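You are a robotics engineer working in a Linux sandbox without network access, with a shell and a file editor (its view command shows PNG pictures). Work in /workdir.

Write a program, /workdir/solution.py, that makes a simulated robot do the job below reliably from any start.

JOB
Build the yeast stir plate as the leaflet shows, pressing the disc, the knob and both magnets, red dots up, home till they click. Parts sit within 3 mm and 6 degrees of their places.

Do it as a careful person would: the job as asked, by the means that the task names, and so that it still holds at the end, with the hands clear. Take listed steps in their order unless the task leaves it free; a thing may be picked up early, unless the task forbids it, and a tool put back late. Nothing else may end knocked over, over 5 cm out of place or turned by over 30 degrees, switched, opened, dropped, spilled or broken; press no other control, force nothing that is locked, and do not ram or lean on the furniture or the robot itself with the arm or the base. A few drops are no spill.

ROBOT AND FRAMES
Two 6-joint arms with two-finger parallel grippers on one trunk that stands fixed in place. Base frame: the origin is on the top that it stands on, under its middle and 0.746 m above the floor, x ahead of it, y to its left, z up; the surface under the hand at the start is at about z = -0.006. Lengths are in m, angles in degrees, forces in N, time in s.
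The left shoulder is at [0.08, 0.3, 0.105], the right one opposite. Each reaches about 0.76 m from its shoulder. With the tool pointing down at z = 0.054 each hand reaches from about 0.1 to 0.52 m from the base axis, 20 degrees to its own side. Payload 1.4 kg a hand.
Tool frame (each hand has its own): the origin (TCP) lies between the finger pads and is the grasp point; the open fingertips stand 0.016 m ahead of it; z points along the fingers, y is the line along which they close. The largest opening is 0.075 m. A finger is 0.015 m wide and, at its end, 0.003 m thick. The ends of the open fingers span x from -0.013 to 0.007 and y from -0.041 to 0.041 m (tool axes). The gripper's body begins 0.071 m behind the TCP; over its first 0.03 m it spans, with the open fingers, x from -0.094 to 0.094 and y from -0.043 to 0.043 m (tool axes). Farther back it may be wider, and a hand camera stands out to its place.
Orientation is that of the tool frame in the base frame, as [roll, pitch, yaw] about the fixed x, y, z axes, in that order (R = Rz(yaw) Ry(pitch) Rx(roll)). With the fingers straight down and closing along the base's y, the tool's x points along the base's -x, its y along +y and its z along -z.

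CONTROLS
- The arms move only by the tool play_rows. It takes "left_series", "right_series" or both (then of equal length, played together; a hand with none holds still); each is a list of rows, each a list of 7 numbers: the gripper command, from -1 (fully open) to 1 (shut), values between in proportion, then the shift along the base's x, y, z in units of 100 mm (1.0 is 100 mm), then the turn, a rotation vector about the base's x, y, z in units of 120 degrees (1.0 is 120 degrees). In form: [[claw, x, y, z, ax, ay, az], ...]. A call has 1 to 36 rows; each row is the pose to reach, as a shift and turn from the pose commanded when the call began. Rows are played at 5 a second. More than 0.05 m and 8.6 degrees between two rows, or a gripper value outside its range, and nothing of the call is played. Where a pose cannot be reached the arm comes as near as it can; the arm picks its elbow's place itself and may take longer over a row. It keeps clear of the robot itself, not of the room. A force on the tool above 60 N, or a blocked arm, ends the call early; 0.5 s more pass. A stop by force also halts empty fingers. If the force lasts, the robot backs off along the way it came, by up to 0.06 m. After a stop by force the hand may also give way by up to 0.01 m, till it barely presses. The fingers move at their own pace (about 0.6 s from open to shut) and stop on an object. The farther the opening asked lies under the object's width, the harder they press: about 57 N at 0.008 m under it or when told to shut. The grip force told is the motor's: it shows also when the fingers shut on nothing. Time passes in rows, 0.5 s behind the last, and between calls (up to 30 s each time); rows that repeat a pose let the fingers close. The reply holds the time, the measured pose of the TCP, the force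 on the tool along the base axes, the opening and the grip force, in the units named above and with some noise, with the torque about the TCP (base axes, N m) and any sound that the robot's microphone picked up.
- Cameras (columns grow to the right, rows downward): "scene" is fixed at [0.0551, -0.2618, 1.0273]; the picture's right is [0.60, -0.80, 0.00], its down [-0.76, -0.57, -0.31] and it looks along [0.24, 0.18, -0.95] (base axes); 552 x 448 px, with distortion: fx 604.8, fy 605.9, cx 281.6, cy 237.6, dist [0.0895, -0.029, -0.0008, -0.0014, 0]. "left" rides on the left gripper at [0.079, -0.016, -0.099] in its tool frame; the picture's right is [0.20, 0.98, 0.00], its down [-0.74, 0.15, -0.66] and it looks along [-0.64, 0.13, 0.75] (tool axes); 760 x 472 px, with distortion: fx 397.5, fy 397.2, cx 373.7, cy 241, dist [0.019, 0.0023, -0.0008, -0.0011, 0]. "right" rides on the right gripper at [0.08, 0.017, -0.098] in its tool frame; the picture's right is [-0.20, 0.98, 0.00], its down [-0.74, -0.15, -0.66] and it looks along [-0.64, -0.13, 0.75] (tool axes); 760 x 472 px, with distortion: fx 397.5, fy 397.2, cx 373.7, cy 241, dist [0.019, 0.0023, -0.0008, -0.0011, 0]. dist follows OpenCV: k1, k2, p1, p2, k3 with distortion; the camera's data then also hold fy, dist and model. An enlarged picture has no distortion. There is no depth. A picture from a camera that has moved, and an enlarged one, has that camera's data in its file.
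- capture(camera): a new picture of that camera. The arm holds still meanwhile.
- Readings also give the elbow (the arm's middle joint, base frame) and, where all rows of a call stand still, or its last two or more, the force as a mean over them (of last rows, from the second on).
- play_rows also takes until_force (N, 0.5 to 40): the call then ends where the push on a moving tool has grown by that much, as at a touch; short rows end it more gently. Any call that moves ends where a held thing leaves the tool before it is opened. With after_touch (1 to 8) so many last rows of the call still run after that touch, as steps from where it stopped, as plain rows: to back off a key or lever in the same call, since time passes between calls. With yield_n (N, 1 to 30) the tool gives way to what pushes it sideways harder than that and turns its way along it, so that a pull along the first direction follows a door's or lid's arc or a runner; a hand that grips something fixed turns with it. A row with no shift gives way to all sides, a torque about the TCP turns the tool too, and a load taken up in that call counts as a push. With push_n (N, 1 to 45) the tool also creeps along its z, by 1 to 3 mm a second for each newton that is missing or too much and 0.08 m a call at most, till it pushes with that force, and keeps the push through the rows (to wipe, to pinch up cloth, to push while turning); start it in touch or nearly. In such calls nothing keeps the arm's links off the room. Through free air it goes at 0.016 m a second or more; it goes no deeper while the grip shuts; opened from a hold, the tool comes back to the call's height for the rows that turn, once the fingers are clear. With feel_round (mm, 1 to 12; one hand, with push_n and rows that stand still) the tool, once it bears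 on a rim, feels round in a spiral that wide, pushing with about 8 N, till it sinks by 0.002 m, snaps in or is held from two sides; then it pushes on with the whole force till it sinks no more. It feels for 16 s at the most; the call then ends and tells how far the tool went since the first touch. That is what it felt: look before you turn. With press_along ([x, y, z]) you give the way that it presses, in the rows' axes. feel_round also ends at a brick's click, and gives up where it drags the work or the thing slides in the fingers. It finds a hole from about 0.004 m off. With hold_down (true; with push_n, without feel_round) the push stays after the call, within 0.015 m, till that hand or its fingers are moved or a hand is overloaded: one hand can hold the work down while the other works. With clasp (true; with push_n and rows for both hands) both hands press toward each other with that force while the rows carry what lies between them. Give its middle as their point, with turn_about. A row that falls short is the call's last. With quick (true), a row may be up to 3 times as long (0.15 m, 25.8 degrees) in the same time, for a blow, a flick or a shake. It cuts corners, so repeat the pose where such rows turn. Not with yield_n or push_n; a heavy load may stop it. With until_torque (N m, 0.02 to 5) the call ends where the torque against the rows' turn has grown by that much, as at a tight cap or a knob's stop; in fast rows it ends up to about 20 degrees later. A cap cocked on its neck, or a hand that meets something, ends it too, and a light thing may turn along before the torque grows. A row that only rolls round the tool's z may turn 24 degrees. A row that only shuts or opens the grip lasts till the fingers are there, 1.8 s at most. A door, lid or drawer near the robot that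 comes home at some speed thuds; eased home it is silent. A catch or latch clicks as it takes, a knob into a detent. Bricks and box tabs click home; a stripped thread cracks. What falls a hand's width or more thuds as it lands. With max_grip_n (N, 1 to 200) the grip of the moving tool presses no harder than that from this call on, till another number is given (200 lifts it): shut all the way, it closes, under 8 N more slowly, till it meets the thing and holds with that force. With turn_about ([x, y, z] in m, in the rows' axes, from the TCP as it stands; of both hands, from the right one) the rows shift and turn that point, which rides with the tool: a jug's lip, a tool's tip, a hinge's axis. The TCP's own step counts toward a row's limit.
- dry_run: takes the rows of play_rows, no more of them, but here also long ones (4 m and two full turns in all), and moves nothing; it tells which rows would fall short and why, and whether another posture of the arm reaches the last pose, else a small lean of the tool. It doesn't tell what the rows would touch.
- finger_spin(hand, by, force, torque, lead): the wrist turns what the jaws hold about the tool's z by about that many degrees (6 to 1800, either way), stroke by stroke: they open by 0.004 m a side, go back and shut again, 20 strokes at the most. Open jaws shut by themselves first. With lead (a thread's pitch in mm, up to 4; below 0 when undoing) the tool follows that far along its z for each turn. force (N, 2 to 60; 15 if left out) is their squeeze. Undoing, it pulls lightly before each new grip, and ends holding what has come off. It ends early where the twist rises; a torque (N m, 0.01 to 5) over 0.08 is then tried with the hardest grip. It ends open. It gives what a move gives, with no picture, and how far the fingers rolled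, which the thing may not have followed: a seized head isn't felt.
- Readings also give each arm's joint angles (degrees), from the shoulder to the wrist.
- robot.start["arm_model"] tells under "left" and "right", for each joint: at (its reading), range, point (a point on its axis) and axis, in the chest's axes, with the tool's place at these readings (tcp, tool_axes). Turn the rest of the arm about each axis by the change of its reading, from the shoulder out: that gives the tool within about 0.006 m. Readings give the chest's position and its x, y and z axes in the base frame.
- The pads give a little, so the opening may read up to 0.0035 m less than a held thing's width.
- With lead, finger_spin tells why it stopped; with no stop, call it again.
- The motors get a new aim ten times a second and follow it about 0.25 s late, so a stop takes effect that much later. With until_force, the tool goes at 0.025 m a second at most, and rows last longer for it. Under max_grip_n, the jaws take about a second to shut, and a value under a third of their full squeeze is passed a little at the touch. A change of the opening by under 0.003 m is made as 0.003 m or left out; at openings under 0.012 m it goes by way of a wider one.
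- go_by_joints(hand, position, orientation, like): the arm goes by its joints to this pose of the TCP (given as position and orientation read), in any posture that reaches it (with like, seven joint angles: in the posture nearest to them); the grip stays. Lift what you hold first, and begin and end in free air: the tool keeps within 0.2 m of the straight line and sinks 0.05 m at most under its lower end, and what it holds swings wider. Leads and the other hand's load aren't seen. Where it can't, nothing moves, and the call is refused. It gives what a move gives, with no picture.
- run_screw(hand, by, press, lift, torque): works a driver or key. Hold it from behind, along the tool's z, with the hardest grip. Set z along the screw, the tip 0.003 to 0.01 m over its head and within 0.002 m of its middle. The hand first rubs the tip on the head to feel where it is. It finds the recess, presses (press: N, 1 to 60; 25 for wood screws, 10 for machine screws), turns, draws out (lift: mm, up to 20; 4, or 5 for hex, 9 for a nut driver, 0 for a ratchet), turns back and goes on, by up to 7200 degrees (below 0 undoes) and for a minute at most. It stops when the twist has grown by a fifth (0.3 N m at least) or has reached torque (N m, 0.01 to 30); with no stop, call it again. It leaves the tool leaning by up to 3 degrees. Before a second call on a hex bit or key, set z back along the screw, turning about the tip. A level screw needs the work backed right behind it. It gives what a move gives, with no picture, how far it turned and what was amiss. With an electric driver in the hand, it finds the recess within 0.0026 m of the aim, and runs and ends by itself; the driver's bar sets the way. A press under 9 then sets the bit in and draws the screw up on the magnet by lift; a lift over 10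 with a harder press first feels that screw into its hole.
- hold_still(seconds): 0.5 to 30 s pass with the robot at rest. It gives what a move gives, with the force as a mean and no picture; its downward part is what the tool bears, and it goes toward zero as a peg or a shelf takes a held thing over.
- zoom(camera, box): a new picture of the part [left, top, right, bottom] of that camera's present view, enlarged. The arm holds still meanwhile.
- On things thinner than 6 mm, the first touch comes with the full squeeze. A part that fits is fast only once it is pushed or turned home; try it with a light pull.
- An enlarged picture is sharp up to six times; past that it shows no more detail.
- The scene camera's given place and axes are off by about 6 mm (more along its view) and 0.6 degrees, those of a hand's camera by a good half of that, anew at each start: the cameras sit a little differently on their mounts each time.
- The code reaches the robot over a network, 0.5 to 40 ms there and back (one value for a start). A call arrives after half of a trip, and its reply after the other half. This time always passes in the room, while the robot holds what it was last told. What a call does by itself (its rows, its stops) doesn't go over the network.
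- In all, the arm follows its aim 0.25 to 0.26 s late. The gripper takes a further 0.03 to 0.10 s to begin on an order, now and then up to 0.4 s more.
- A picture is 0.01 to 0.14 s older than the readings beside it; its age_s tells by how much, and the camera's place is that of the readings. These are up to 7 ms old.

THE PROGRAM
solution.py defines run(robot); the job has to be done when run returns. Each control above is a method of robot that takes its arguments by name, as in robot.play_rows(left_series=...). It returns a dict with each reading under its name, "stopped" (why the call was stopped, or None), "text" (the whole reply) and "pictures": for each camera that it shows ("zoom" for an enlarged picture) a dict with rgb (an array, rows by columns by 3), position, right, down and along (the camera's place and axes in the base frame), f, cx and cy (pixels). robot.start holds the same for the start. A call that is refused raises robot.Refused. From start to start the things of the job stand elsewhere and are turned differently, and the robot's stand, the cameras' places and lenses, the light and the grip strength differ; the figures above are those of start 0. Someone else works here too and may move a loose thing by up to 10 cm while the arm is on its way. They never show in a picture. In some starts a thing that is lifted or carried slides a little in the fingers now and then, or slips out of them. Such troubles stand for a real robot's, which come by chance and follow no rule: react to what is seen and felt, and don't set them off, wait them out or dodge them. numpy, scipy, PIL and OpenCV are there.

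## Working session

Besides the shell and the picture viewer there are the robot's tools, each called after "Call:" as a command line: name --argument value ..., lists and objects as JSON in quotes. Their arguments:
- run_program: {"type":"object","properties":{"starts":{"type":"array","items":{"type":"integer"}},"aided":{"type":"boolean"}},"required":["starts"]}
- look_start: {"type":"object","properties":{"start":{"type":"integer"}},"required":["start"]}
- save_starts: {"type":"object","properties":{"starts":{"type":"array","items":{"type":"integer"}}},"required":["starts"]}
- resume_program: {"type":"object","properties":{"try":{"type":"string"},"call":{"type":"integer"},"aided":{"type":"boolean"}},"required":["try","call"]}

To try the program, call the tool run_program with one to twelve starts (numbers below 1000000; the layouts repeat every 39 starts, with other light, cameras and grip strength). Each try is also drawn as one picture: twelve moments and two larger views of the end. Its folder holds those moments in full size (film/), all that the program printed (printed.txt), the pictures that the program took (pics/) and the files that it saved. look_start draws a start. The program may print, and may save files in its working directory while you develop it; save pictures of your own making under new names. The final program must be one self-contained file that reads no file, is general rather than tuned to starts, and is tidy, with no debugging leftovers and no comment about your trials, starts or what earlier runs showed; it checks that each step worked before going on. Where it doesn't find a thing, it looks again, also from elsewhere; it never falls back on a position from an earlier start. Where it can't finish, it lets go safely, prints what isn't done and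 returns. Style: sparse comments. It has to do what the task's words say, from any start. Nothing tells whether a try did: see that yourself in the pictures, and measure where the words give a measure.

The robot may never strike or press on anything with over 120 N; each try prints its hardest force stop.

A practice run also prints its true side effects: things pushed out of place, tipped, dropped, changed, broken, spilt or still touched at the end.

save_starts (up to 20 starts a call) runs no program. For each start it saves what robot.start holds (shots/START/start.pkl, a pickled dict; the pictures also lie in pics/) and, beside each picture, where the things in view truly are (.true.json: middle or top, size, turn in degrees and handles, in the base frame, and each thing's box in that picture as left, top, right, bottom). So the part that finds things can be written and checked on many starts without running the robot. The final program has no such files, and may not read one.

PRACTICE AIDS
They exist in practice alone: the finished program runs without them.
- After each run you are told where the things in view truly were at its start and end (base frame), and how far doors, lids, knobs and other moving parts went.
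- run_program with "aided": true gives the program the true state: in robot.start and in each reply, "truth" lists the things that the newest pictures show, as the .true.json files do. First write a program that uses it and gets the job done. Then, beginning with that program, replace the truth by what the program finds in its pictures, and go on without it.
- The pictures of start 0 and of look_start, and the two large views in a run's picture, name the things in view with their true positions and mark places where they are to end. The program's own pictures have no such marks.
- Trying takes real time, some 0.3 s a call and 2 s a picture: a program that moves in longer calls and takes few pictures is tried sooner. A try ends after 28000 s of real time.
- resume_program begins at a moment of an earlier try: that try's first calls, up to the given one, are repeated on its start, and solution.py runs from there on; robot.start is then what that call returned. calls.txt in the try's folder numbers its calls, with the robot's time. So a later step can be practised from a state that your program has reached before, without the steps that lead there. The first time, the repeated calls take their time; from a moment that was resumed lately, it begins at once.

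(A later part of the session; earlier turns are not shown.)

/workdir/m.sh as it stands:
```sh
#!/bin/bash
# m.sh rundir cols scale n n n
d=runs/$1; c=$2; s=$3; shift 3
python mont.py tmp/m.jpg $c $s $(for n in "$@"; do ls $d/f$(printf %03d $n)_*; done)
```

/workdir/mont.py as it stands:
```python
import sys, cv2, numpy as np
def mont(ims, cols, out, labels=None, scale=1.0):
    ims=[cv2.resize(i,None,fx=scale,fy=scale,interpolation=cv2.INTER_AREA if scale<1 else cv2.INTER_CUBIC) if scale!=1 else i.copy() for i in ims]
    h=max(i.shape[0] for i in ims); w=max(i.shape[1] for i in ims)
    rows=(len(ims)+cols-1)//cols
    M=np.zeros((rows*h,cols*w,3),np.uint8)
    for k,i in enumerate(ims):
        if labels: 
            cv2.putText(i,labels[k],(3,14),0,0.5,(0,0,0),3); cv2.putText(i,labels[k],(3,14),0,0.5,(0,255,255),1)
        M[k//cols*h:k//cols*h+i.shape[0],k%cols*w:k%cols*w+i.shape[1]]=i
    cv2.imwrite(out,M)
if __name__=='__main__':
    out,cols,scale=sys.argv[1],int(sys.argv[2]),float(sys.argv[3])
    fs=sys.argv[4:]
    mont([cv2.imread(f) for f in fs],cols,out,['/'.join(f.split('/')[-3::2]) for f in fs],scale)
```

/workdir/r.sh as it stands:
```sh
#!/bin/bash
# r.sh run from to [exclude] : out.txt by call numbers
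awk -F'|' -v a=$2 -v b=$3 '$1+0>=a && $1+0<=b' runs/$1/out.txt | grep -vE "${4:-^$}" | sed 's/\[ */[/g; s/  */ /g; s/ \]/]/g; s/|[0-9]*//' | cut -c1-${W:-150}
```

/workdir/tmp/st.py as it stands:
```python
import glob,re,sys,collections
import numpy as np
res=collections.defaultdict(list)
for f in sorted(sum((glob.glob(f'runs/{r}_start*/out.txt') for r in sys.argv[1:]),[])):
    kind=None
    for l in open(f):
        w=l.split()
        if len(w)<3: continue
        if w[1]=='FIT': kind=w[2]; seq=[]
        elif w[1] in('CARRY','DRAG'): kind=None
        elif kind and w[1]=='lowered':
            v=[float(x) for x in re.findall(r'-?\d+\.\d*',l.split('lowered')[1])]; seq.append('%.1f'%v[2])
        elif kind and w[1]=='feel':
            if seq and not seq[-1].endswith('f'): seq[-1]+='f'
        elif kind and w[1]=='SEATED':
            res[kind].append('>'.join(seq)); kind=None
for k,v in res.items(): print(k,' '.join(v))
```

```bash
cd /workdir && cat src/m_handle.py src/n_job.py
```

```text
# ---------------------------------------------------------------- handling

class Handler:
    """Takes things, sets them down and puts them in, guided by the hand's camera."""

    def __init__(self, bench, plan, lookout):
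        self.bench, self.world, self.plan, self.lookout = bench, bench.world, plan, lookout

    def level(self, thing, T):
        """The pose of a thing of the table with the place and heading of T."""
        flat = T @ inv(resized(thing.rest, self.world.scale))
        return flat_pose(*flat[:3, 3], yaw_of(flat)) @ resized(thing.rest, self.world.scale)

    def pick(self, thing, move):
        arm, grip, root, rest = move.arm, move.grip, thing.root, thing.rest
        planned = target = thing.T @ grip.G
        arm.travel(above(target, HOVER), grip.wide + 12 * MM)
        for height in (18 * MM, 0):
            seen = self.level(root, self.lookout.check(arm, root))
            target = seen @ inv(root.T) @ thing.T @ grip.G
            shift, turn = gap(planned, target)
            dbg("  pick", thing.kind, shift / MM, turn / DEG)  #D
            if thing.rest is not rest or norm(shift) > 12 * MM or norm(turn) > 20 * DEG:
                raise Replan(f"the {thing.kind} has moved")
            if height:
                arm.set_opening(grip.wide)
            arm.settle(above(target, height), 0.5 * MM + height / 6)
        held, thing.lost_at = inv(arm.T) @ target @ inv(grip.G), thing.middle()
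        arm.set_opening(0)
        dbg("  width", arm.width / MM, grip.width / MM, gap(arm.T, target)[0] / MM)  #D
        if not arm.grips(grip.width):
            arm.set_opening(grip.wide)
            raise Setback(f"the {thing.kind} is not in the fingers")
        thing.ride(arm, squared(held, grip))
        arm.load, arm.grip, arm.misses = thing, grip, 0
        self.watch_load(arm, lifted=False)
        arm.rise(20 * MM, 5 * MM)
        arm.rise(HOVER - 20 * MM)
        arm.check_load()

    def watch_load(self, arm, view=None, lifted=True):
        """Measures how the held thing sits in the fingers. Once lifted, it can only have slid down or swung."""
        thing, tool, scale = arm.load, arm.T, self.world.scale
        view = view or self.bench.close_up(arm, thing.corners())
        about_pad = inv(tool @ pose(PAD)) @ thing.T
        shape = Shape(1).joined([(self.bench.body(thing), pose(about_pad[:3, :3].T @ about_pad[:3, 3] / scale))])
        guess = pose(apply(tool, PAD), thing.T[:3, :3])
        axes = np.column_stack([np.cross(tool[:3, 1], EZ), tool[:3, 1], EZ])
        square = tool @ squared(thing.offset, arm.grip) @ inv(thing.T) @ guess
        shifts, turns, steps = ([0.4, 0.4, 1], [0.7, 2.5, 2], (0 * EZ, -2.5 * EZ, -5 * EZ)) if lifted \
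            else ([1.5, 0.7, 1], [0.7, 1, 2], (0 * EY, EY, -EY))
        stiffness, blockers = leeway(np.array(shifts), np.array(turns), axes=axes), self.bench.blockers(view, thing)
        fits = [(fit_shape([view], shape, shifted(square, axes @ step * MM), scale, stiffness, blockers, reaches), -0.1 * (step[2] < 0))
                for step in steps for reaches in ((2.5, 1.2, 0.6), (1, 0.6))]
        fits.append((fit_shape([view], shape, guess, scale, 16 * stiffness, blockers, (1.2, 0.6)), 0.02 * lifted))
        fit = max(fits, key=lambda pair: pair[0].score + pair[1])[0]
        dbg_held(view, thing, shape, fit, guess, axes, blockers)  #D
        if fit.score > 0.5:
            thing.offset = inv(tool) @ fit.T @ inv(guess) @ thing.T

    def release(self, arm):
        """Opens the fingers as far as there is room, and draws them off."""
        obstacles, arm.load = self.bench.obstacles(without=[arm.load]), None
        openings = np.minimum(arm.grip.width + np.array([18, 14, 10, 6]) * MM, OPEN)
        opening = next((wide for wide in openings if arm.room(arm.joints, wide, obstacles) > 0), openings[-1])
        arm.relax(2 * MM)
        for _ in range(2):
            if arm.width < opening - 2 * MM:
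                arm.set_opening(opening)
        before = arm.T  #D
        arm.rise(15 * MM, 6 * MM)
        dbg("  released", (opening - arm.grip.width) / MM, (arm.width - opening) / MM, gap(before, arm.T)[0] @ before[:3, :3] / MM)  #D
        arm.rise(HOVER - 15 * MM)

    def let_go(self, arm):
        """Lowers what is held onto whatever is under it."""
        self.lower(arm, shifted(arm.T, (self.world.table - arm.load.corners()[:, 2].min()) * EZ), 4 * MM)
        arm.load.lose()
        self.release(arm)

    def put_down(self, arm, T, rest):
        thing = arm.load
        arm.travel(shifted(T @ inv(thing.offset), 30 * MM * EZ))
        self.watch_load(arm)
        target = T @ inv(thing.offset)
        arm.settle(shifted(target, 6 * MM * EZ), 2 * MM)
        self.lower(arm, shifted(target, -3 * MM * EZ), 4 * MM)
        arm.check_load()
        thing.stand(thing.T, rest, 3, 5)
        thing.lost_at = thing.middle()
        self.release(arm)
        self.lookout.check(arm, thing)

    def drag(self, thing, move):
        arm = move.arm
        arm.travel(shifted(thing.T @ move.grip.G, 25 * MM * EZ), OPEN)
        planned, seen = thing.T, self.level(thing, self.lookout.check(arm, thing))
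        if norm(gap(planned, seen)[0]) > 20 * MM:
            raise Replan(f"the {thing.kind} has moved")
        target = shifted(planned @ move.grip.G, gap(planned, seen)[0])
        arm.set_opening(0)
        arm.settle(shifted(target, 10 * MM * EZ), 1.5 * MM)
        self.lower(arm, target, 4 * MM, mouth=-np.inf)
        start = arm.T
        shift, turn = gap(arm.read, shifted(arm.aim, -4 * MM * arm.stretch ** 2 * EZ))
        aims = [arm.aim_for(T) for T in [start] * 2 + stepped(start, shifted(start, move.goal), 4 * MM, DEG)]
        for first in range(0, len(aims), 3):
            shift[2] += 0.7 * max(target[2, 3] - arm.T[2, 3], 0)
            if arm.play([pose(aim[:3, 3] + shift, rot(turn) @ aim[:3, :3]) for aim in aims[first:first + 3]]):
                break
            dbg("    drag", gap(target, arm.T)[0] / MM, shift / MM, arm.force)  #D
        dbg("  dragged", gap(start, arm.T)[0] / MM, arm.force)  #D
        thing.stand(shifted(seen, gap(start, arm.T)[0]), thing.rest, 8, 15)
        arm.relax()
        arm.rise(HOVER)
        arm.set_opening(OPEN)
        self.lookout.check(arm, thing)

    def line_up(self, arm, base, base_pose, seat, height):
        """Brings the held part that high over its seat on the base; returns the base's pose as seen from there."""
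        bench, part = self.bench, arm.load
        for _ in range(4):
            arm.settle(shifted(base_pose @ seat @ inv(part.offset), height * EZ), 0.45 * MM)
            arm.check_load()
            view = bench.close_up(arm, np.vstack([part.corners(), part.corners(base_pose @ seat)]),
                                  (60 if part.kind == "top" else 20) * MM)
            self.watch_load(arm, view)
            blockers = bench.blockers(view, base)
            fit = fit_shape([view], bench.body(base), base_pose, self.world.scale,
                            leeway(np.array([1, 1, 0.5]), 0.3), blockers, (3, 1.5, 0.7))
            dbg_fit(bench, view, base, fit, blockers, gap(base_pose @ seat, fit.T @ seat)[0] / MM)  #D
            if fit.score > 0.45:
                base_pose = fit.T
            elif not arm.misses:
                raise Setback(f"the {base.kind} is not clearly seen")
            shift, turn = gap(part.T, base_pose @ seat)
            dbg("  line", shift / MM, turn / DEG)  #D
            dbg_truth(bench, part.kind, False)  #D
            if norm(shift[:2]) < 0.7 * MM and norm(turn) < 1.2 * DEG:
                break
        return base_pose

    def lower(self, arm, target, firmly=6 * MM, mouth=np.inf):
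        """Lowers the tool toward the pose till it bears on something, with most care above the mouth; returns what is left."""
        held_up, target = 0.0, pose(target[:3, 3], arm.T[:3, :3])
        while held_up < firmly * arm.stretch and arm.T[2, 3] > target[2, 3] - 3 * MM * arm.stretch:
            (shift, turn), before = gap(arm.T, target), arm.T[2, 3]
            step, gain = (1.2 * MM, 0.7) if -shift[2] > mouth else (2 * MM, 0.4 * (held_up < 3 * MM))
            arm.nudge(gain * shift * [1, 1, 0] - step * EZ, gain * turn)
            held_up = max(held_up + 0.9 * step - (before - arm.T[2, 3]), 0)
            dbg("    low", gap(target, arm.T)[0] / MM, held_up / MM, arm.force)  #D
        dbg("  lowered", gap(target, arm.T)[0] / MM, arm.force)  #D
        return arm.T[2, 3] - target[2, 3]

    def feel_round(self, arm, target, depth):
        """Rubs the part round on what it bears on, wider and then harder, till it sinks to that height over its seat."""
        centre, radius = arm.aim, 2 * MM
        for deeper in np.array([0, 0, 0, 0, 0, 6, 6]) * MM:
            centre, visited = shifted(centre, -deeper * EZ), []
            for quarter in np.split(np.linspace(0, 2 * np.pi, 16), 4):
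                arm.play([shifted(centre, radius * np.array([np.cos(a), np.sin(a), 0])) for a in quarter])
                visited.append(gap(target, arm.T)[0])
                dbg("    feel", visited[-1] / MM, arm.force)  #D
                if visited[-1][2] < depth:
                    arm.nudge(gap(arm.aim, centre)[0] / 2)
                    return True
            centre = shifted(centre, -np.mean(visited, axis=0) * [1, 1, 0])
            radius += 1.3 * MM * (np.ptp(visited, axis=0)[:2].max() < 4.5 * MM)
        return False

    def press(self, arm, target, force, clicks):
        """Presses straight down, with that force at the most, till there are more clicks."""
        start = arm.T
        for _ in range(round(force / 2)):
            drift = gap(start, arm.T)[0][:2]
            gave_way = arm.T[2, 3] < target[2, 3] - (3 + force / 4) * MM * arm.stretch or norm(drift) > 12 * MM
            if self.bench.clicks > clicks or arm.force[2] > force or gave_way:
                break
            if arm.bear_on(np.append(np.clip(0.2 * arm.force[:2] - 100 * drift, -1, 1), -2.5)):
                break
            dbg("    press", gap(target, arm.T)[0] / MM, arm.force, gap(arm.read, arm.aim)[0] / MM, gap(arm.read, arm.aim)[1] / DEG)  #D

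    def insert(self, arm, parent, goal, entry, force):
        """Sets the held part into its place on the parent and presses it with that force."""
        bench, part, base = self.bench, arm.load, parent.root
        seat, entry = inv(base.T) @ parent.T @ resized(goal, self.world.scale), entry * MM * self.world.scale
        planned = base.T @ seat
        hover = shifted(planned @ inv(part.offset), (entry + 30 * MM) * EZ)
        if part is bench.top:  # held aside at first, it leaves half of the case in sight
            asides = [shifted(hover, side * MM * base.T[:3, 1] - 10 * MM * EZ) for side in (55, -55, 30, -30, 0)]
            hover = min(asides, key=lambda T: effort(arm, T, arm.width, bench.obstacles(), 0) > 2)
        arm.travel(hover)
        self.watch_load(arm)
        base_pose, clicks = self.lookout.check(arm, base), bench.clicks
        if norm(gap(planned, base_pose @ seat)[0]) > 15 * MM or norm(gap(planned, base_pose @ seat)[1]) > 10 * DEG:
            raise Replan(f"the {base.kind} has moved")
        mouth = entry - 3.3 * MM
        for _ in range(3):
            base_pose = self.line_up(arm, base, base_pose, seat, entry + 3 * MM)
            target = shifted(arm.T, gap(part.T, base_pose @ seat)[0])
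            left = self.lower(arm, target, mouth=mouth)
            if left > mouth and bench.clicks == clicks and self.feel_round(arm, target, left - 2 * MM):
                left = self.lower(arm, pose([*arm.T[:2, 3], target[2, 3]]))
            if left < mouth or bench.clicks > clicks:
                break
            arm.relax()
        else:
            raise Setback(f"the {part.kind} does not go in")
        self.press(arm, target, force, clicks)
        part.ride(parent, goal)
        self.release(arm)
        part.clicked = bench.clicks > clicks

    def push_home(self, part, move):
        """Presses a part that sits in its seat with the shut fingertips."""
        arm, clicks = move.arm, self.bench.clicks
        arm.travel(shifted(part.T @ move.grip.G, HOVER * EZ), 0)
        target = self.lookout.check(arm, part.root) @ inv(part.root.T) @ part.T @ move.grip.G
        arm.settle(shifted(target, 4 * MM * EZ))
        self.lower(arm, target)
        self.press(arm, target, 48 if SEATS[part.kind].clicks else 12, clicks)
        arm.relax()
        arm.rise(HOVER)
        part.clicked = self.bench.clicks > clicks

    def inspect(self, arm, part):
        """Measures how far the part stands out of its seat; None if it isn't seen there."""
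        bench, scale = self.bench, self.world.scale
        arm.set_opening(max(arm.width, 45 * MM))
        home = self.lookout.check(arm, bench.case) @ inv(bench.case.T) @ part.T
        view = bench.close_up(arm, part.corners(home), 12 * MM)
        blockers = bench.blockers(view, part)
        dbg_dump(part.kind, view, home, scale, blockers)  #D
        play = 3.5 * DEG * (part is bench.board)
        starts = [shifted(home, h * MM * EZ) for h in (0, 4, 8)] + [home @ spin(lean, EX) for lean in (-play, play) if play]
        fits = [fit_shape([view], part.shape, T, scale, leeway(np.array([0.5, 0.5, 3]), np.array([1, 1, 3])), blockers,
                          (2.5, 1.2, 0.7)) for T in starts]
        fit = max(fits, key=lambda f: f.score + 0.1 * (f is fits[0]))
        shift, turn = gap(home, fit.T)
        dbg("  SEATED", part.kind, shift / MM, turn / DEG, part.clicked)  #D
        dbg_truth(bench, part.kind, False)  #D
        if not bench.convincing(view, part, fit, blockers, 0.1):
            return None
        if part is bench.fan or part is bench.disc:
            part.offset = part.offset @ flat_pose(*(shift @ home[:3, :3])[:2] / scale, 0, turn[2])
        return max(shift[2], norm(shift[:2])) + max(norm(turn[:2]) - play, 0) * np.ptp(part.shape.corners[:, 0]) / 2


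# ------------------------------------------------------------------ the job

class Job:
    def __init__(self, robot):
        self.bench = bench = Bench(robot)
        self.plan, self.lookout = Planner(bench), Lookout(bench)
        self.handler = Handler(bench, self.plan, self.lookout)
        self.steps = [bench.board, bench.fan, bench.disc, *bench.magnets, bench.top, bench.knob]
        self.trouble = None

    def carry(self, thing, move, rest):
        if not move:
            return self.drag(thing)
        dbg("CARRY", thing.kind, move.arm.hand, move.cost, move.goal[:3, 3])  #D
        if not thing.holder:
            self.handler.pick(thing, move)
        if thing is self.bench.board:
            return self.unload(move.arm)
        return self.handler.put_down(move.arm, move.goal, rest)

    def drag(self, thing):
        move = thing in self.steps and not thing.carrier and not thing.astray and self.plan.dragging(thing)
        if not move:
            if thing.astray and not thing.holder:
                thing.lose()
            raise Setback(f"no grip reaches the {thing.kind}")
        dbg("DRAG", thing.kind, move.arm.hand, move.cost, move.goal)  #D
        self.handler.drag(thing, move)

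    def put_in(self, part, move):
        dbg("FIT", part.kind, move.arm.hand, move.cost, -np.arcsin(move.grip.G[2, 0]) / DEG)  #D
        seat = SEATS[part.kind]
        if not part.holder:
            self.handler.pick(part, move)
        self.handler.insert(move.arm, self.plan.parent(part), move.goal, seat.entry, 27 if seat.clicks else 6)
        self.finish(part, move.arm)

    def finish(self, part, arm):
        """Checks a part in its seat, and presses it home if need be."""
        for pressed in range(3):
            proud = self.handler.inspect(arm, part)
            for side in (1, -1):
                if proud is None and not part.clicked:
                    proud = self.handler.inspect(self.lookout.face(part, unit(side * part.T[:3, 1] + EZ / 3)), part)
            if proud is None and not part.clicked:
                part.lose()
                raise Setback(f"the {part.kind} is not in its seat")
            part.fitted = part.clicked or proud < (2.2 + 0.7 * pressed) * MM and (pressed == 2 or not SEATS[part.kind].clicks)
            if part.fitted:
                return
            move = pressed < 2 and self.plan.pressing(part)
            if not move:
                raise Setback(f"the {part.kind} does not go home")
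            self.handler.push_home(part, move)
            arm = move.arm

    def unload(self, arm):
        bench, thing = self.bench, arm.load
        if thing is bench.board:
            self.lookout.find(bench.block)
            self.handler.insert(arm, bench.block, IN_BLOCK, 11, 0)
        else:
            self.carry(thing, self.plan.setting_down(thing), LYING if thing.rest is LYING else UPRIGHT)

    def advance(self, part):
        """Takes one step toward having the part in its seat."""
        plan, case = self.plan, self.bench.case
        for arm in self.bench.arms:
            if arm.load not in (None, part):
                self.unload(arm)
        self.lookout.find(case)
        if part.carrier is plan.parent(part):
            return self.finish(part, self.lookout.face(part, EZ))
        if part.holder:
            move = part.rest is UPRIGHT and part.holder.misses < 2 and plan.going_on(part)
            return self.put_in(part, move) if move else self.unload(part.holder)
        self.lookout.find(part)
        if part.kind == "magnet" and not part.end_seen:
            self.lookout.find_dot(part)
        if part.astray:
            return self.carry(part, plan.righting(part), UPRIGHT)
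        move, endings = plan.direct(part)
        if not endings or part.kind == "board" and (not move or plan.case_cost(case.T) > 2):
            self.carry(case, plan.shifting_case(part), UPRIGHT)
        elif part.rest is LYING:
            self.carry(part, *plan.raising(part, endings))
        elif move:
            self.put_in(part, move)
        else:
            self.carry(part, plan.handing_over(part, endings), UPRIGHT)

    def recover(self):
        """Eases the arms, and looks where everything is now."""
        for arm in self.bench.arms:
            arm.misses += 1
            with suppress(Setback):
                arm.relax()
            if arm.load and not arm.grips(arm.grip.width):
                thing, arm.load = arm.load, None
                thing.lose()
                with suppress(Setback):
                    self.lookout.find(thing)
        self.lookout.survey()

    def attempt(self, step, *arguments):
        """Takes a step; False if it met with a setback."""
        try:
            step(*arguments)
        except Replan as change:
            dbg("REPLAN", change)  #D
            self.trouble = change
        except Exception as trouble:
            dbg("SETBACK", trouble if isinstance(trouble, Setback) else "Error " + traceback.format_exc())  #D
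            self.trouble = trouble
            with suppress(Exception):
                self.recover()
            return False
        return True

    def next_part(self):
        left = [part for part in self.steps if not part.fitted]
        return min((part for part in left if part.kind == left[0].kind), key=lambda part: part.setbacks // 2, default=None)

    def build(self):
        self.attempt(self.lookout.take_stock)
        for arm in self.bench.arms:
            self.attempt(self.lookout.calibrate, arm)
        while (part := self.next_part()) and part.tries < 30 and part.setbacks < 9:
            self.plan.jitter = 0.15 * max(part.tries - 3, 0) + 0.3 * part.setbacks
            part.tries += 1
            part.setbacks += not self.attempt(self.advance, part)

    def withdraw(self):
        for arm, way in itertools.product(self.bench.arms, (self.unload, self.unload, self.handler.let_go)):
            if arm.load:
                self.attempt(way, arm)
        self.attempt(self.lookout.survey)
        dbg_truth(self.bench)  #D

    def work(self):
        if self.attempt(self.lookout.orient):
            self.build()
            self.withdraw()
        left = [part.kind for part in self.steps if not part.fitted]
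        silent = [part.kind for part in self.steps if SEATS[part.kind].clicks and not part.clicked]
        if left:
            print(f"Not done: {', '.join(left)} still to be put in ({self.trouble}).")
        elif silent:
            print(f"All parts are seen in their seats, but no click was heard from: {', '.join(silent)}.")
        else:
            print("The stir plate is built.")


def run(robot):
    Job(robot).work()
```

```bash
cd /workdir && W=170 ./r.sh 044_start135 0 60 "low |arrived" | head -70; ls runs/044_start135 | head; grep -n "TRUTH" runs/044_start135/out.txt | head -8
```

```text
0 leaflet scene [0.57 0.26 -0.01 0.4] 0.633
0 fingers left 0.891 [1.19 -3.36 -3.55]
0 fingers right 0.938 [-2.37 -0.81 3.65]
3 leaflet scene [0.57 0.27 -0.01 0.39] 0.935
14 stand 0.431 3.88 [-0.98 2.65 1.01] [-0.02 -0. 0.12]
15 leaflet scene [0.57 0.27 -0. 0.39] 0.933
15 register scene
15 fit f001 case 0.82 n540 1.0
15 fit f002 top 0.91 n292 1.0
15 fit f003 fan 0.85 n253 0.831
15 fit f004 block 0.83 n287 1.0
15 fit f005 disc 0.94 n170 1.0
15 fit f006 knob 0.89 n127 1.0
15 magnet f007 [0.46 -0.05] k 19 0.94 rival 0.94 lying 0.94 up 0.28
15 magnet f008 [0.21 -0.12] k 11 0.92 rival 0.78 lying 0.92 up 0.29
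15 state s=1.044 z=-3.7 case(-9,5,1) top(-10,6,-0) fan(-8,5,0) block(-8,5,1) board(-8,5,-179) disc(-10,4,0) knob(-10,6,0) magnet(-9,6,-177) magnet(-7,4,4)
16 leaflet scene [0.57 0.26 0. 0.39] 0.932
18 register left
18 fit f009 case 0.72 n297 1.0
18 fit f010 block 0.69 n239 0.393
18 magnet f011 [0.46 -0.06] k 14 0.87 rival 0.83 lying 0.87 up 0.35
18 magnet f012 [0.21 -0.12] k 10 0.96 rival 0.90 lying 0.96 up 0.31
18 state s=1.042 z=-4.0 case(-9,2,1) top(-10,4,-0) fan(-8,2,0) block(-8,2,1) board(-8,2,-179) disc(-9,1,0) knob(-10,3,-0) magnet(-7,0,133) magnet(-7,1,-1)
20 register left
20 fit f013 fan 0.77 n233 0.989
20 magnet f014 [0.47 -0.06] k 0 0.87 rival 0.73 lying 0.87 up 0.33
20 state s=1.041 z=-3.9 case(-8,1,0) top(-9,2,-0) fan(-6,2,0) block(-7,1,1) board(-7,1,-179) disc(-7,1,0) knob(-9,2,0) magnet(-7,2,-7) magnet(-5,1,-1)
22 register left
22 fit f015 case 0.68 n284 1.0
22 fit f016 fan 0.80 n190 0.696
22 fit f017 block 0.80 n291 0.71
22 state s=1.044 z=-5.3 case(-5,2,0) top(-6,2,-0) fan(-5,2,0) block(-5,2,1) board(-5,2,-179) disc(-6,2,0) knob(-6,3,0) magnet(-5,3,-7) magnet(-4,1,-1)
24 register left
24 fit f018 case 0.69 n199 1.0
24 fit f019 fan 0.72 n216 0.769
24 fit f020 block 0.80 n290 0.352
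24 fit f021 knob 0.49 n62 0.0
24 fit f022 knob 0.55 n70 0.0
24 magnet f023 [0.21 -0.12] k 11 0.95 rival 0.86 lying 0.95 up 0.33
24 fit f024 knob 0.29 n39 0.406
24 fit f025 knob 0.27 n37 0.0
24 fit f026 knob 0.27 n34 0.008
24 state s=1.043 z=-5.3 case(-5,3,0) top(-7,3,-0) fan(-5,3,0) block(-5,3,1) board(-5,3,-179) disc(-5,3,0) knob?(-6,3,0) magnet(-5,4,-7) magnet(-4,3,1)
26 fingers left 0.75 [0.12 -0.07 -0.28]
29 register right
29 fit f027 case 0.63 n224 1.0
29 fit f028 fan 0.71 n212 0.987
29 fit f029 block 0.64 n132 1.0
29 fit f030 disc 0.82 n147 1.0
29 magnet f031 [0.47 -0.05] k 10 0.84 rival 0.49 lying 0.84 up 0.29
29 state s=1.046 z=-7.4 case(-1,4,1) top(-1,5,0) fan(0,3,0) block(-1,3,1) board(-1,3,-179) disc(-2,3,1) knob?(-1,6,0) magnet(-4,5,93) magnet(0,2,1)
31 register right
31 fit f032 case 0.64 n226 1.0
31 fit f033 fan 0.68 n193 0.607
31 fit f034 block 0.72 n262 0.674
31 fit f035 knob 0.30 n20 0.567
31 fit f036 knob 0.30 n21 0.606
31 fit f037 knob 0.30 n21 0.655
31 state s=1.048 z=-8.4 case(3,8,1) top(5,10,1) fan(5,5,1) block(3,6,1) board(3,6,-179) disc(0,4,1) knob?(4,11,-0) magnet(1,8,93) magnet(5,2,2)
33 register right
33 fit f038 fan 0.69 n171 1.0
33 fit f039 block 0.69 n159 1.0
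33 state s=1.049 z=-9.3 case(4,8,1) top(7,11,1) fan(6,5,1) block(4,6,2) board(4,6,-178) disc(1,4,1) knob?(5,12,0) magnet(2,9,94) magnet(6,2,2)
35 register right
35 fit f040 case 0.68 n289 1.0
35 fit f041 block 0.76 n222 1.0
35 fit f042 disc 0.79 n143 1.0
35 fit f043 knob 0.57 n78 0.658
35 fit f044 knob 0.63 n85 0.657
35 magnet f045 [0.48 -0.05] k 1 0.93 rival 0.85 lying 0.93 up 0.37
calls.txt
d059_board.pkl
d062_board.pkl
d065_board.pkl
f001_case.jpg
f002_top.jpg
f003_fan.jpg
f004_block.jpg
f005_disc.jpg
f006_knob.jpg
118:88|112   TRUTH board(2.3,47.0 z28.7 yaw179 tilt0)
164:136|165   TRUTH board(6.5,46.5 z5.7 yaw179 tilt26)
170:141|171   TRUTH board(6.5,46.5 z5.7 yaw179 tilt26)
177:147|181   TRUTH board(6.5,46.4 z5.7 yaw179 tilt26)
1073:593|1016   TRUTH board(6.5,46.3 z5.7 yaw179 tilt26) block(-105.4,2.6 z0.0 yaw-85 tilt0)
```

```bash
cd /workdir && ./m.sh 044_start135 2 1 55 56 57 58
```

```text
(no output)
```

View /workdir/tmp/m.jpg

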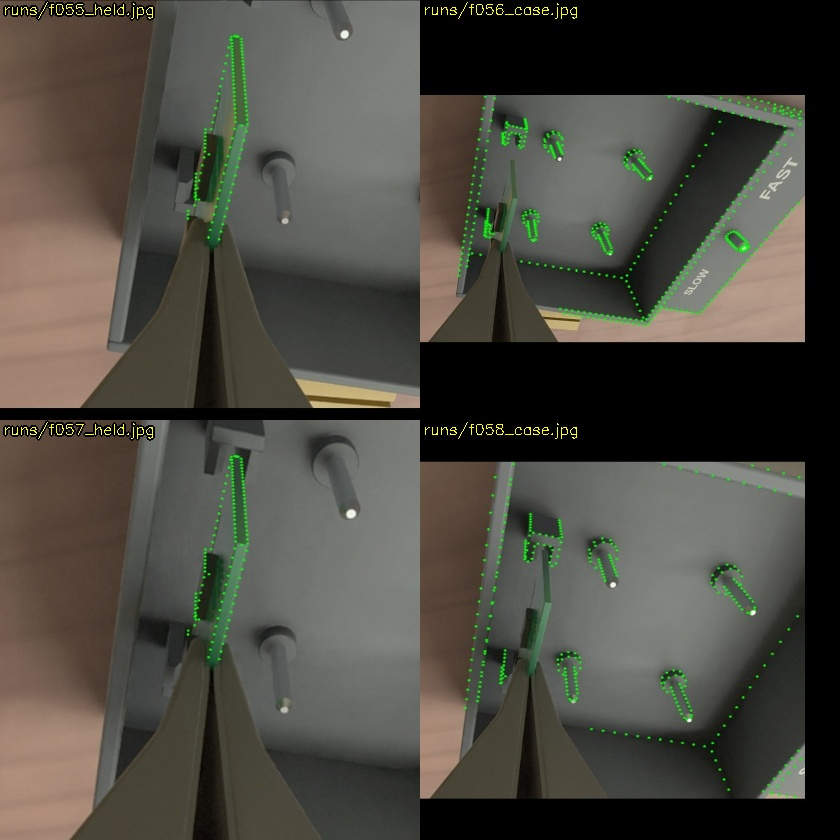

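```bash
cd /workdir && cat tmp/st2.py; python tmp/st2.py 044; python tmp/st2.py 041; python tmp/st2.py 040; python tmp/st2.py 043; grep -n "def board\|def case" -A28 src/c_shapes.py | head -90; grep -n "SEATS" -B3 -A14 src/k_plan.py | head -50
```

```text
import glob,re,sys,collections
import numpy as np
# error at the last line-up before the first lowering, against the final resting place
res=collections.defaultdict(list)
for f in sorted(sum((glob.glob(f'runs/{r}_start*/out.txt') for r in sys.argv[1:]),[])):
    kind=None
    for l in open(f):
        w=l.split()
        if len(w)<3: continue
        if w[1]=='FIT': kind=w[2]; last=None
        elif kind and w[1]=='line': ln=[float(x) for x in re.findall(r'-?\d+\.\d*',l.split('line')[1])]
        elif kind and w[1]=='TRUTH': last=l
        elif kind and w[1]=='lowered':
            if last and kind=='board': res[kind].append(f.split('start')[1].split('/')[0]+':'+re.sub(r' yaw\S+','',last.split('TRUTH')[1].strip()[5:]))
            kind=None
for k,v in res.items(): print(k,' '.join(v))
board 121:(-0.1,47.0 z29.0 tilt0) 127:(-0.4,46.6 z27.5 tilt1) 128:(0.4,46.4 z28.4 tilt0) 129:(-1.5,46.6 z27.2 tilt0) 131:(1.2,46.3 z29.8 tilt0) 132:(0.3,46.0 z28.6 tilt0) 133:(0.2,46.4 z29.0 tilt1) 134:(0.0,46.4 z28.9 tilt1) 135:(2.3,47.0 z28.7 tilt0) 136:(-1.1,47.4 z29.4 tilt1) 156:(0.4,46.9 z29.7 tilt0) 157:(-0.6,47.1 z29.0 tilt0)
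board 117:(0.2,46.3 z28.8 tilt0) 118:(0.7,47.9 z29.1 tilt0) 119:(0.8,46.9 z29.7 tilt0) 120:(-0.9,47.2 z28.7 tilt0) 89:(1.4,46.2 z28.4 tilt0) 91:(-0.2,46.2 z29.6 tilt0) 92:(1.2,46.2 z30.8 tilt0) 93:(-0.1,46.9 z29.6 tilt1) 94:(0.7,47.1 z29.0 tilt0) 95:(0.0,46.5 z28.0 tilt0) 96:(0.1,47.2 z28.6 tilt0) 97:(-1.1,47.3 z29.4 tilt0)
board 43:(-1.5,46.9 z29.0 tilt1) 78:(-0.8,46.6 z28.9 tilt0) 79:(0.7,47.6 z29.9 tilt0) 81:(-0.1,46.5 z28.7 tilt0) 82:(-0.1,47.1 z27.9 tilt1) 83:(1.9,46.3 z27.1 tilt0) 85:(0.2,47.5 z28.1 tilt0) 86:(0.7,46.7 z28.0 tilt1) 87:(-0.4,47.0 z29.3 tilt1) 88:(0.6,47.0 z29.6 tilt0) 89:(2.5,47.1 z28.4 tilt2) 89:(3.5,47.0 z24.5 tilt4) 89:(0.5,47.5 z30.4 tilt1) 90:(0.7,46.8 z28.1 tilt0)
board 121:(-2.4,47.3 z27.9 tilt0) 121:(-4.0,48.4 z25.8 tilt2) 122:(0.6,46.9 z28.2 tilt1) 123:(0.5,48.3 z28.5 tilt0) 124:(-0.8,47.2 z28.1 tilt1) 125:(0.0,47.3 z28.9 tilt0) 126:(-0.4,46.9 z29.3 tilt0) 130:(1.1,47.0 z28.6 tilt0) 91:(-0.2,46.2 z28.5 tilt0)
122:def case_shape():
123-    out, inner, rim, floor, front, console = 64, 60.3, 49.5, 6, 114, 29
124-    s = Shape(4)
125-    s.prism(oblong(-out, out, -front, out), 0, floor)
126-    s.prism(oblong(-out, out, -front, -inner), 0, console)
127-    for a in (-1, 1):
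128-        s.prism(oblong(a * inner, a * out, -out, out), 0, rim)
129-        s.prism(oblong(-out, out, a * inner, a * out), 0, rim)
130-        guide = oblong(a * 23, a * 32, 42.1, 52.1)
131-        s.prism(guide, 0, 25.8)
132-        s.path(guide + oblong(a * 23, a * 29, 50, 44.2), 25.8, step=2)
133-        s.uprights(guide, floor, 25.8, step=3)
134-    s.path(square(out), rim)
135-    s.path(square(inner), rim)
136-    s.path(square(inner), floor, 0.5, 6)
137-    s.uprights(square(inner), floor, rim, 0.5, 6)
138-    s.path(oblong(-out, out, -front, out), 0, 0.5)
139-    s.path([(-out, -out), (-out, -front), (out, -front), (out, -out)], console)
140-    s.uprights([(-out, out), (out, out)], 0, rim)
141-    s.uprights([(-out, -out), (out, -out)], console, rim)
142-    s.uprights([(-out, -front), (out, -front)], 0, console)
143-    for x, y in square(24):  # the fan's pins
144-        s.cone(x, y, 0, 9.7, 4.9, 4.9, 0)
145-        s.ring(x, y, 9.7, 4.9, 0.5, 3)
146-        s.ring(x, y, floor, 4.9, 0.5, 3)
147-        s.cone(x, y, 9.7, 30.1, 1.95, 1.95, step=2.5)
148-        s.cone(x, y, 30.1, 33, 1.95, 0.7, step=1.5)
149-    s.cone(0, -92.1, console, 40.5, 2.9, 2.9, step=1.5)  # the knob's shaft
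150-    s.cone(0, -92.1, 40.5, 42, 2.9, 1.9, step=1)
--
229:def board_shape():
230-    sheet, top = oblong(-28.1, 28.1, -0.9, 0.9), 35.9
231-    s = Shape(1.5)
232-    s.prism(sheet, 0, top)
233-    s.uprights(sheet, 0, top)
234-    for z in (0, top):
235-        s.path(sheet, z)
236-    for a in (-1, 1):
237-        chip = oblong(a * 4.3, a * 13.8, -2.9, 2.9)
238-        s.prism(chip, 9.5, 19.4)
239-        s.uprights(chip, 9.5, 19.4, 0.5)
240-        s.path(chip, 19.4, 0.5)
241-        s.line((a * 28.1, -0.5, 0), (a * 28.1, 0.5, 0), 2.5, 0.35)  # seen edge-on, little else tells where it ends
242-    s.painted((-24, -12, 0, 12, 24), (-0.9, 0.9), (24, 30, 35))
243-    return s
244-
245-
246-def block_shape():
247-    plate, foot, top = oblong(-40, 40, -22, 22), 5.8, 16
248-    s = Shape(3)
249-    s.prism(plate, 0, foot)
250-    s.path(plate, 0, 0.5)
251-    s.path(plate, foot)
252-    s.path(oblong(-40, 40, -11.7, 11.7), foot, 0.5)
253-    s.uprights(oblong(-40, 40, -11.7, 11.7), foot, top, 0.5)
254-    for a in (-1, 1):
255-        cheek = oblong(-40, 40, a * 1.4, a * 11.7)
256-        s.prism(cheek, 0, top)
257-        s.path(cheek, top)
10-
11-# where a part belongs on its parent (mm), how many ways round it fits, and how far above that it starts to enter
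12-Seat = namedtuple("Seat", "parent places ways entry clicks")
13:SEATS = {"board": Seat("case", [(0, 47.1, 6)], 2, 20, False),
14-         "fan": Seat("case", [(0, 0, 10)], 4, 23, False),
15-         "disc": Seat("fan", [(0, 0, 18.6)], 2, 5, True),
16-         "magnet": Seat("disc", [(-14.5, 0, 6), (14.5, 0, 6)], 1, 6, True),
17-         "top": Seat("case", [(0, 0, 43.5)], 4, 6.5, False),
18-         "knob": Seat("case", [(0, -92.1, 31.5)], 1, 10.5, True)}
19-ROUND = ("magnet", "knob")
20-
21-
22-def grip_at(point, yaw, tilt, width, slack=9, cost=0.0):
23-    """The grip whose fingertips reach down to the point (m); angles in degrees, slack in mm a side."""
24-    pad_height = (5 * np.cos(tilt * DEG) + 6.5 * abs(np.sin(tilt * DEG))) * MM
25-    G = pose(np.array(point) + pad_height * EZ, pointing_down(yaw * DEG, tilt * DEG)) @ pose(-PAD)
26-    return Grip(G, width, min(width + 2 * slack * MM, OPEN), cost + (9 - slack) / 5)
27-
--
154-        return feasible(self.moves(some_grips), self.taking(thing))
155-
156-    def parent(self, part):
157:        return getattr(self.bench, SEATS[part.kind].parent)
158-
159-    def seats(self, part):
160-        """The free poses at which the part belongs, in its parent's frame."""
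161:        seat, parent = SEATS[part.kind], self.parent(part)
162-        taken = [other.offset[:3, 3] for other in self.bench.things if other.carrier is parent and other is not part]
163-        square_up = -yaw_of(parent.offset) if part.kind == "disc" else 0
164-        return [pose(np.array(place) * MM) @ spin(square_up + 2 * np.pi * k / seat.ways)
165-                for place in seat.places for k in range(seat.ways)
166-                if all(norm(np.array(place) * MM - other) > 8 * MM for other in taken)]
167-
168-    def seating(self, part, some_grips, case_pose=None):
169-        """The moves that can end with the part in its seat, with the case where it is or at another pose."""
170-        bench, scale = self.bench, self.world.scale
171-        base, obstacles = self.parent(part).T, bench.obstacles(without=[part])
172-        if case_pose is not None:
173-            base, body = case_pose @ inv(bench.case.T) @ base, bench.body(bench.case)
174-            obstacles = bench.obstacles(without=[part] + [t for t in bench.things if t.root is bench.case])
175-            obstacles.append(Obstacle(apply(case_pose, body.corners * scale), MM, moved_solids(case_pose, body.solids, scale)))
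176:        hover = (SEATS[part.kind].entry + 25) * MM
177-        moves = [move for seat in self.seats(part) for move in self.moves(some_grips, seat)]
178-        if part is bench.top:  # it hides all of the case but a console beside the fingers
179-            moves = [move._replace(cost=move.cost + 4 * abs((move.goal @ move.grip.G)[0, 1])) for move in moves]
180-        return feasible(moves, lambda move: effort(
181-            move.arm, base @ resized(move.goal, scale) @ move.grip.G, move.grip.width + 2 * MM, obstacles, hover))
182-
183-    def direct(self, part):
184-        """The best move that takes the part from where it is to its seat, and all that can end there."""
```

```bash
cd /workdir && python tmp/st.py 044 | head -20; python tmp/st.py 041 | head -20; cat src/x_dev.py | sed -n 1,140p
```

```text
board 0.1 -0.3 -0.3 0.6 -0.9 -1.2 -1.3 -1.3 19.8f>17.2 -0.3 -0.3 0.1
fan -0.1 0.3 0.1 -0.1 -0.4 -0.1 0.1 -0.7 0.3 -0.0 0.2
disc -0.9 0.2 0.0 -0.3 -0.4 0.1 0.4 -0.8 -0.1 0.1 -0.2
magnet -1.1 -0.9 0.1 0.4 0.0 4.6f>-1.0 -0.6 -1.1 -0.7 -0.1 -0.0 -0.9 0.7 0.2 -0.1 -0.9 0.3 0.6 -0.7 -0.2 1.0 -0.5
top 0.5 0.3 0.8 1.2 0.7 0.8 1.1 0.6 0.9 1.5 1.8
knob -0.0 -0.3 0.4 -1.2 0.9 0.2 -0.5 -0.3 -0.6 -0.9 0.5
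board 0.3 0.1 -0.3 -0.5 -1.0 -1.3 -0.8 -0.4 -0.6 -0.8 -0.8 0.0
fan 0.2 0.5 0.1 0.2 -0.5 -1.0 0.1 0.2 0.2 -0.1 -0.1 0.0
disc -0.2 -0.5 0.0 -0.2 -0.3 -0.4 0.0 -0.2 -0.2 -1.9 -0.9 0.1
magnet -1.8 -0.4 0.1 -0.5 -1.2 -0.9 -0.9 -0.4 -0.3 -0.6 3.1f>-1.8 -0.7 0.4 -0.2 5.2f>-0.7 -1.0 -0.2 -0.1 -0.6 -1.1 3.5f>-1.6 -0.9 0.1 0.2
top 1.4 1.8 1.0 0.9 0.5 0.5 -0.9 0.7 1.0 0.3 0.2 1.0
knob -1.1 -0.6 0.2 -0.1 0.1 -0.6 0.7 -0.2 -0.3 0.2 0.1 -0.5


import os, pickle, traceback
np.set_printoptions(precision=2, suppress=True, linewidth=200)
DBG = {"out": None, "n": 0, "truth": None, "clock": 0, "calls": 0, "pics": 0, "save": True}
SHORTN = {'stir plate case': 'case', 'speed board': 'board', 'fan': 'fan', 'stir plate top': 'top', 'magnet disc': 'disc', 'magnet': 'magnet', 'speed knob': 'knob', 'slotted block': 'block'}
def dbg(*a):
    if DBG["out"] is None: DBG["out"] = open("out.txt", "w")
    print("%d|%.0f" % (DBG["calls"], DBG["clock"]), *[round(float(x), 3) if isinstance(x, (float, np.floating)) else x for x in a], file=DBG["out"], flush=True)
def dbg_reply(r):
    if "clock" not in r:
        if "heard" in r["text"]: dbg("  TEXT in picture", r["text"])
        return
    DBG["clock"] = r["clock"]
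    x = [l[:260] for l in r['text'].split('\n') if not l.startswith(('left_', 'right_', 'left joints', 'right joints', 'chest', 'clock', 'stops so far', 'hardest'))]
    if x: dbg("  TEXT", x)
def dbg_draw(view, name, points, corners, size=420):
    if not DBG["save"]: return ""
    im = (255 * (view.rgb[..., ::-1] / 255.) ** 0.65).astype(np.uint8)
    uv = np.clip(view.project(corners), 0, view.size)
    c = (uv.min(0) + uv.max(0)) / 2; h = max(np.ptp(uv, axis=0).max() * 0.6, 10); k = size / (2 * h)
    im = cv2.warpAffine(im, np.array([[k, 0, -k * (c[0] - h)], [0, k, -k * (c[1] - h)]]), (size, size))
    for u in (view.project(points) - c + h) * k:
        cv2.circle(im, (int(u[0] * 16), int(u[1] * 16)), 10, (0, 255, 0), -1, cv2.LINE_AA, 4)
    DBG["n"] += 1
    cv2.imwrite("f%03d_%s.jpg" % (DBG["n"], name), im)
    return "f%03d" % DBG["n"]
def dbg_fit(bench, view, thing, fit, blockers, *more):
    shape = bench.body(thing)
    n = dbg_draw(view, thing.kind, visible_edges(view, shape, fit.T, fit.scale, blockers)[0], apply(fit.T, shape.corners * fit.scale))
    dbg("  fit", n, thing.kind, "%.2f n%d" % (fit.score, fit.count), *more)
def dbg_held(view, thing, shape, fit, guess, axes, blockers):
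    n = dbg_draw(view, "held", visible_edges(view, shape, fit.T, fit.scale, blockers)[0], apply(fit.T, shape.corners * fit.scale))
    d, w = gap(guess, fit.T)
    dbg("  held", n, thing.kind, "%.2f n%d" % (fit.score, fit.count), d @ axes / MM, w @ axes / DEG)
def dbg_magnet(bench, view, middle, scores, k, T, ray):
    m = apply(T, EZ * bench.world.scale * MAGNET_HEIGHT / 2)
    T = shifted(T, view.T[:3, 3] + ray * norm(m - view.T[:3, 3]) - m)
    n = dbg_draw(view, "magnet", apply(T, SHAPES["magnet"].corners * bench.world.scale), middle + box_corners(-1, 1, -1, 1, 0, 0) * 0.02, 260)
    dbg("  magnet", n, middle[:2], "k", k, "%.2f rival %.2f lying %.2f up %.2f" % (scores[k], scores[(k + 18) % 36], scores[:36].max(), scores[36]))
def dbg_dump(kind, view, T, scale, blockers):
    pickle.dump((kind, {k: getattr(view, k) for k in ("rgb", "size", "focal", "centre", "dist", "T")}, T, scale, blockers), open("d%03d_%s.pkl" % (DBG["n"], kind), "wb"))
def true_T(t, sc):
    T = flat_pose(*t['centre'][:2], t['foot_top_z'][0], t['yaw'] * DEG)
    return T @ pose((0, 25 * MM * sc, 0)) if 'case' in t['name'] else T
def dbg_state(bench):
    o = []
    for t in bench.things:
        if not t.on_table: o.append(t.kind + ":-"); continue
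        c = [x for x in DBG["truth"] or [] if SHORTN.get(x["name"]) == t.kind]
        if not c: o.append(t.kind + "?" * t.missing + "@%d,%d" % tuple(t.middle()[:2] / MM)); continue
        x = min(c, key=lambda x: norm(x["centre"] - t.middle()))
        per = {"fan": 90, "top": 90, "disc": 180, "block": 180, "knob": 1e-9}.get(t.kind, 360)
        o.append("%s%s(%.0f,%.0f,%.0f)" % (t.kind, "?" * t.missing, *(t.middle() - x["centre"])[:2] / MM, wrap(yaw_of(t.T) / DEG - x["yaw"], per)))
    dbg("  state s=%.3f z=%.1f" % (bench.world.scale, bench.world.table / MM), *o)
def dbg_truth(bench, kind=None, fresh=True):
    if not DBG["truth"]: return
    if fresh: bench.robot.hold_still(seconds=0.5); pickle.dump((bench.world.__dict__, DBG["truth"]), open("world.pkl", "wb"))
    c = [x for x in DBG["truth"] if "case" in x["name"]]
    if not c: return
    C = true_T(c[0], bench.world.scale); o = []
    for x in DBG["truth"]:
        k = SHORTN.get(x["name"]); p = apply(inv(C), x["centre"]) / bench.world.scale
        if k and k != "case" and (kind == k or kind is None) and norm(p[:2]) < 0.12:
            o.append("%s(%.1f,%.1f z%.1f yaw%.0f tilt%d)" % (k, *p[:2] / MM, (x["foot_top_z"][0] - C[2, 3]) / MM / bench.world.scale, wrap(x["yaw"] - c[0]["yaw"], 360), x["tilt"]))
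    dbg("  TRUTH", *o)
class Spy:
    def __init__(s, r):
        s.r = r; s.start = r.start; s.Refused = r.Refused; DBG["truth"] = r.start.get("truth")
    def __getattr__(s, name):
        def call(**kw):
            out = getattr(s.r, name)(**kw); DBG["calls"] += 1
            if out.get("truth"): DBG["truth"] = out["truth"]
            return out
        return call
import contextlib
@contextlib.contextmanager
def suppress(kind):
    try: yield
    except kind as e: dbg("SETBACK (suppressed)", e if isinstance(e, Setback) else "Error " + traceback.format_exc())
if "run" in globals():
    _run = run
    def run(robot):
        t = time.process_time()
        try: _run(Spy(robot))
        except Exception:
            dbg("Error", traceback.format_exc())
        dbg("END cpu", time.process_time() - t)
```

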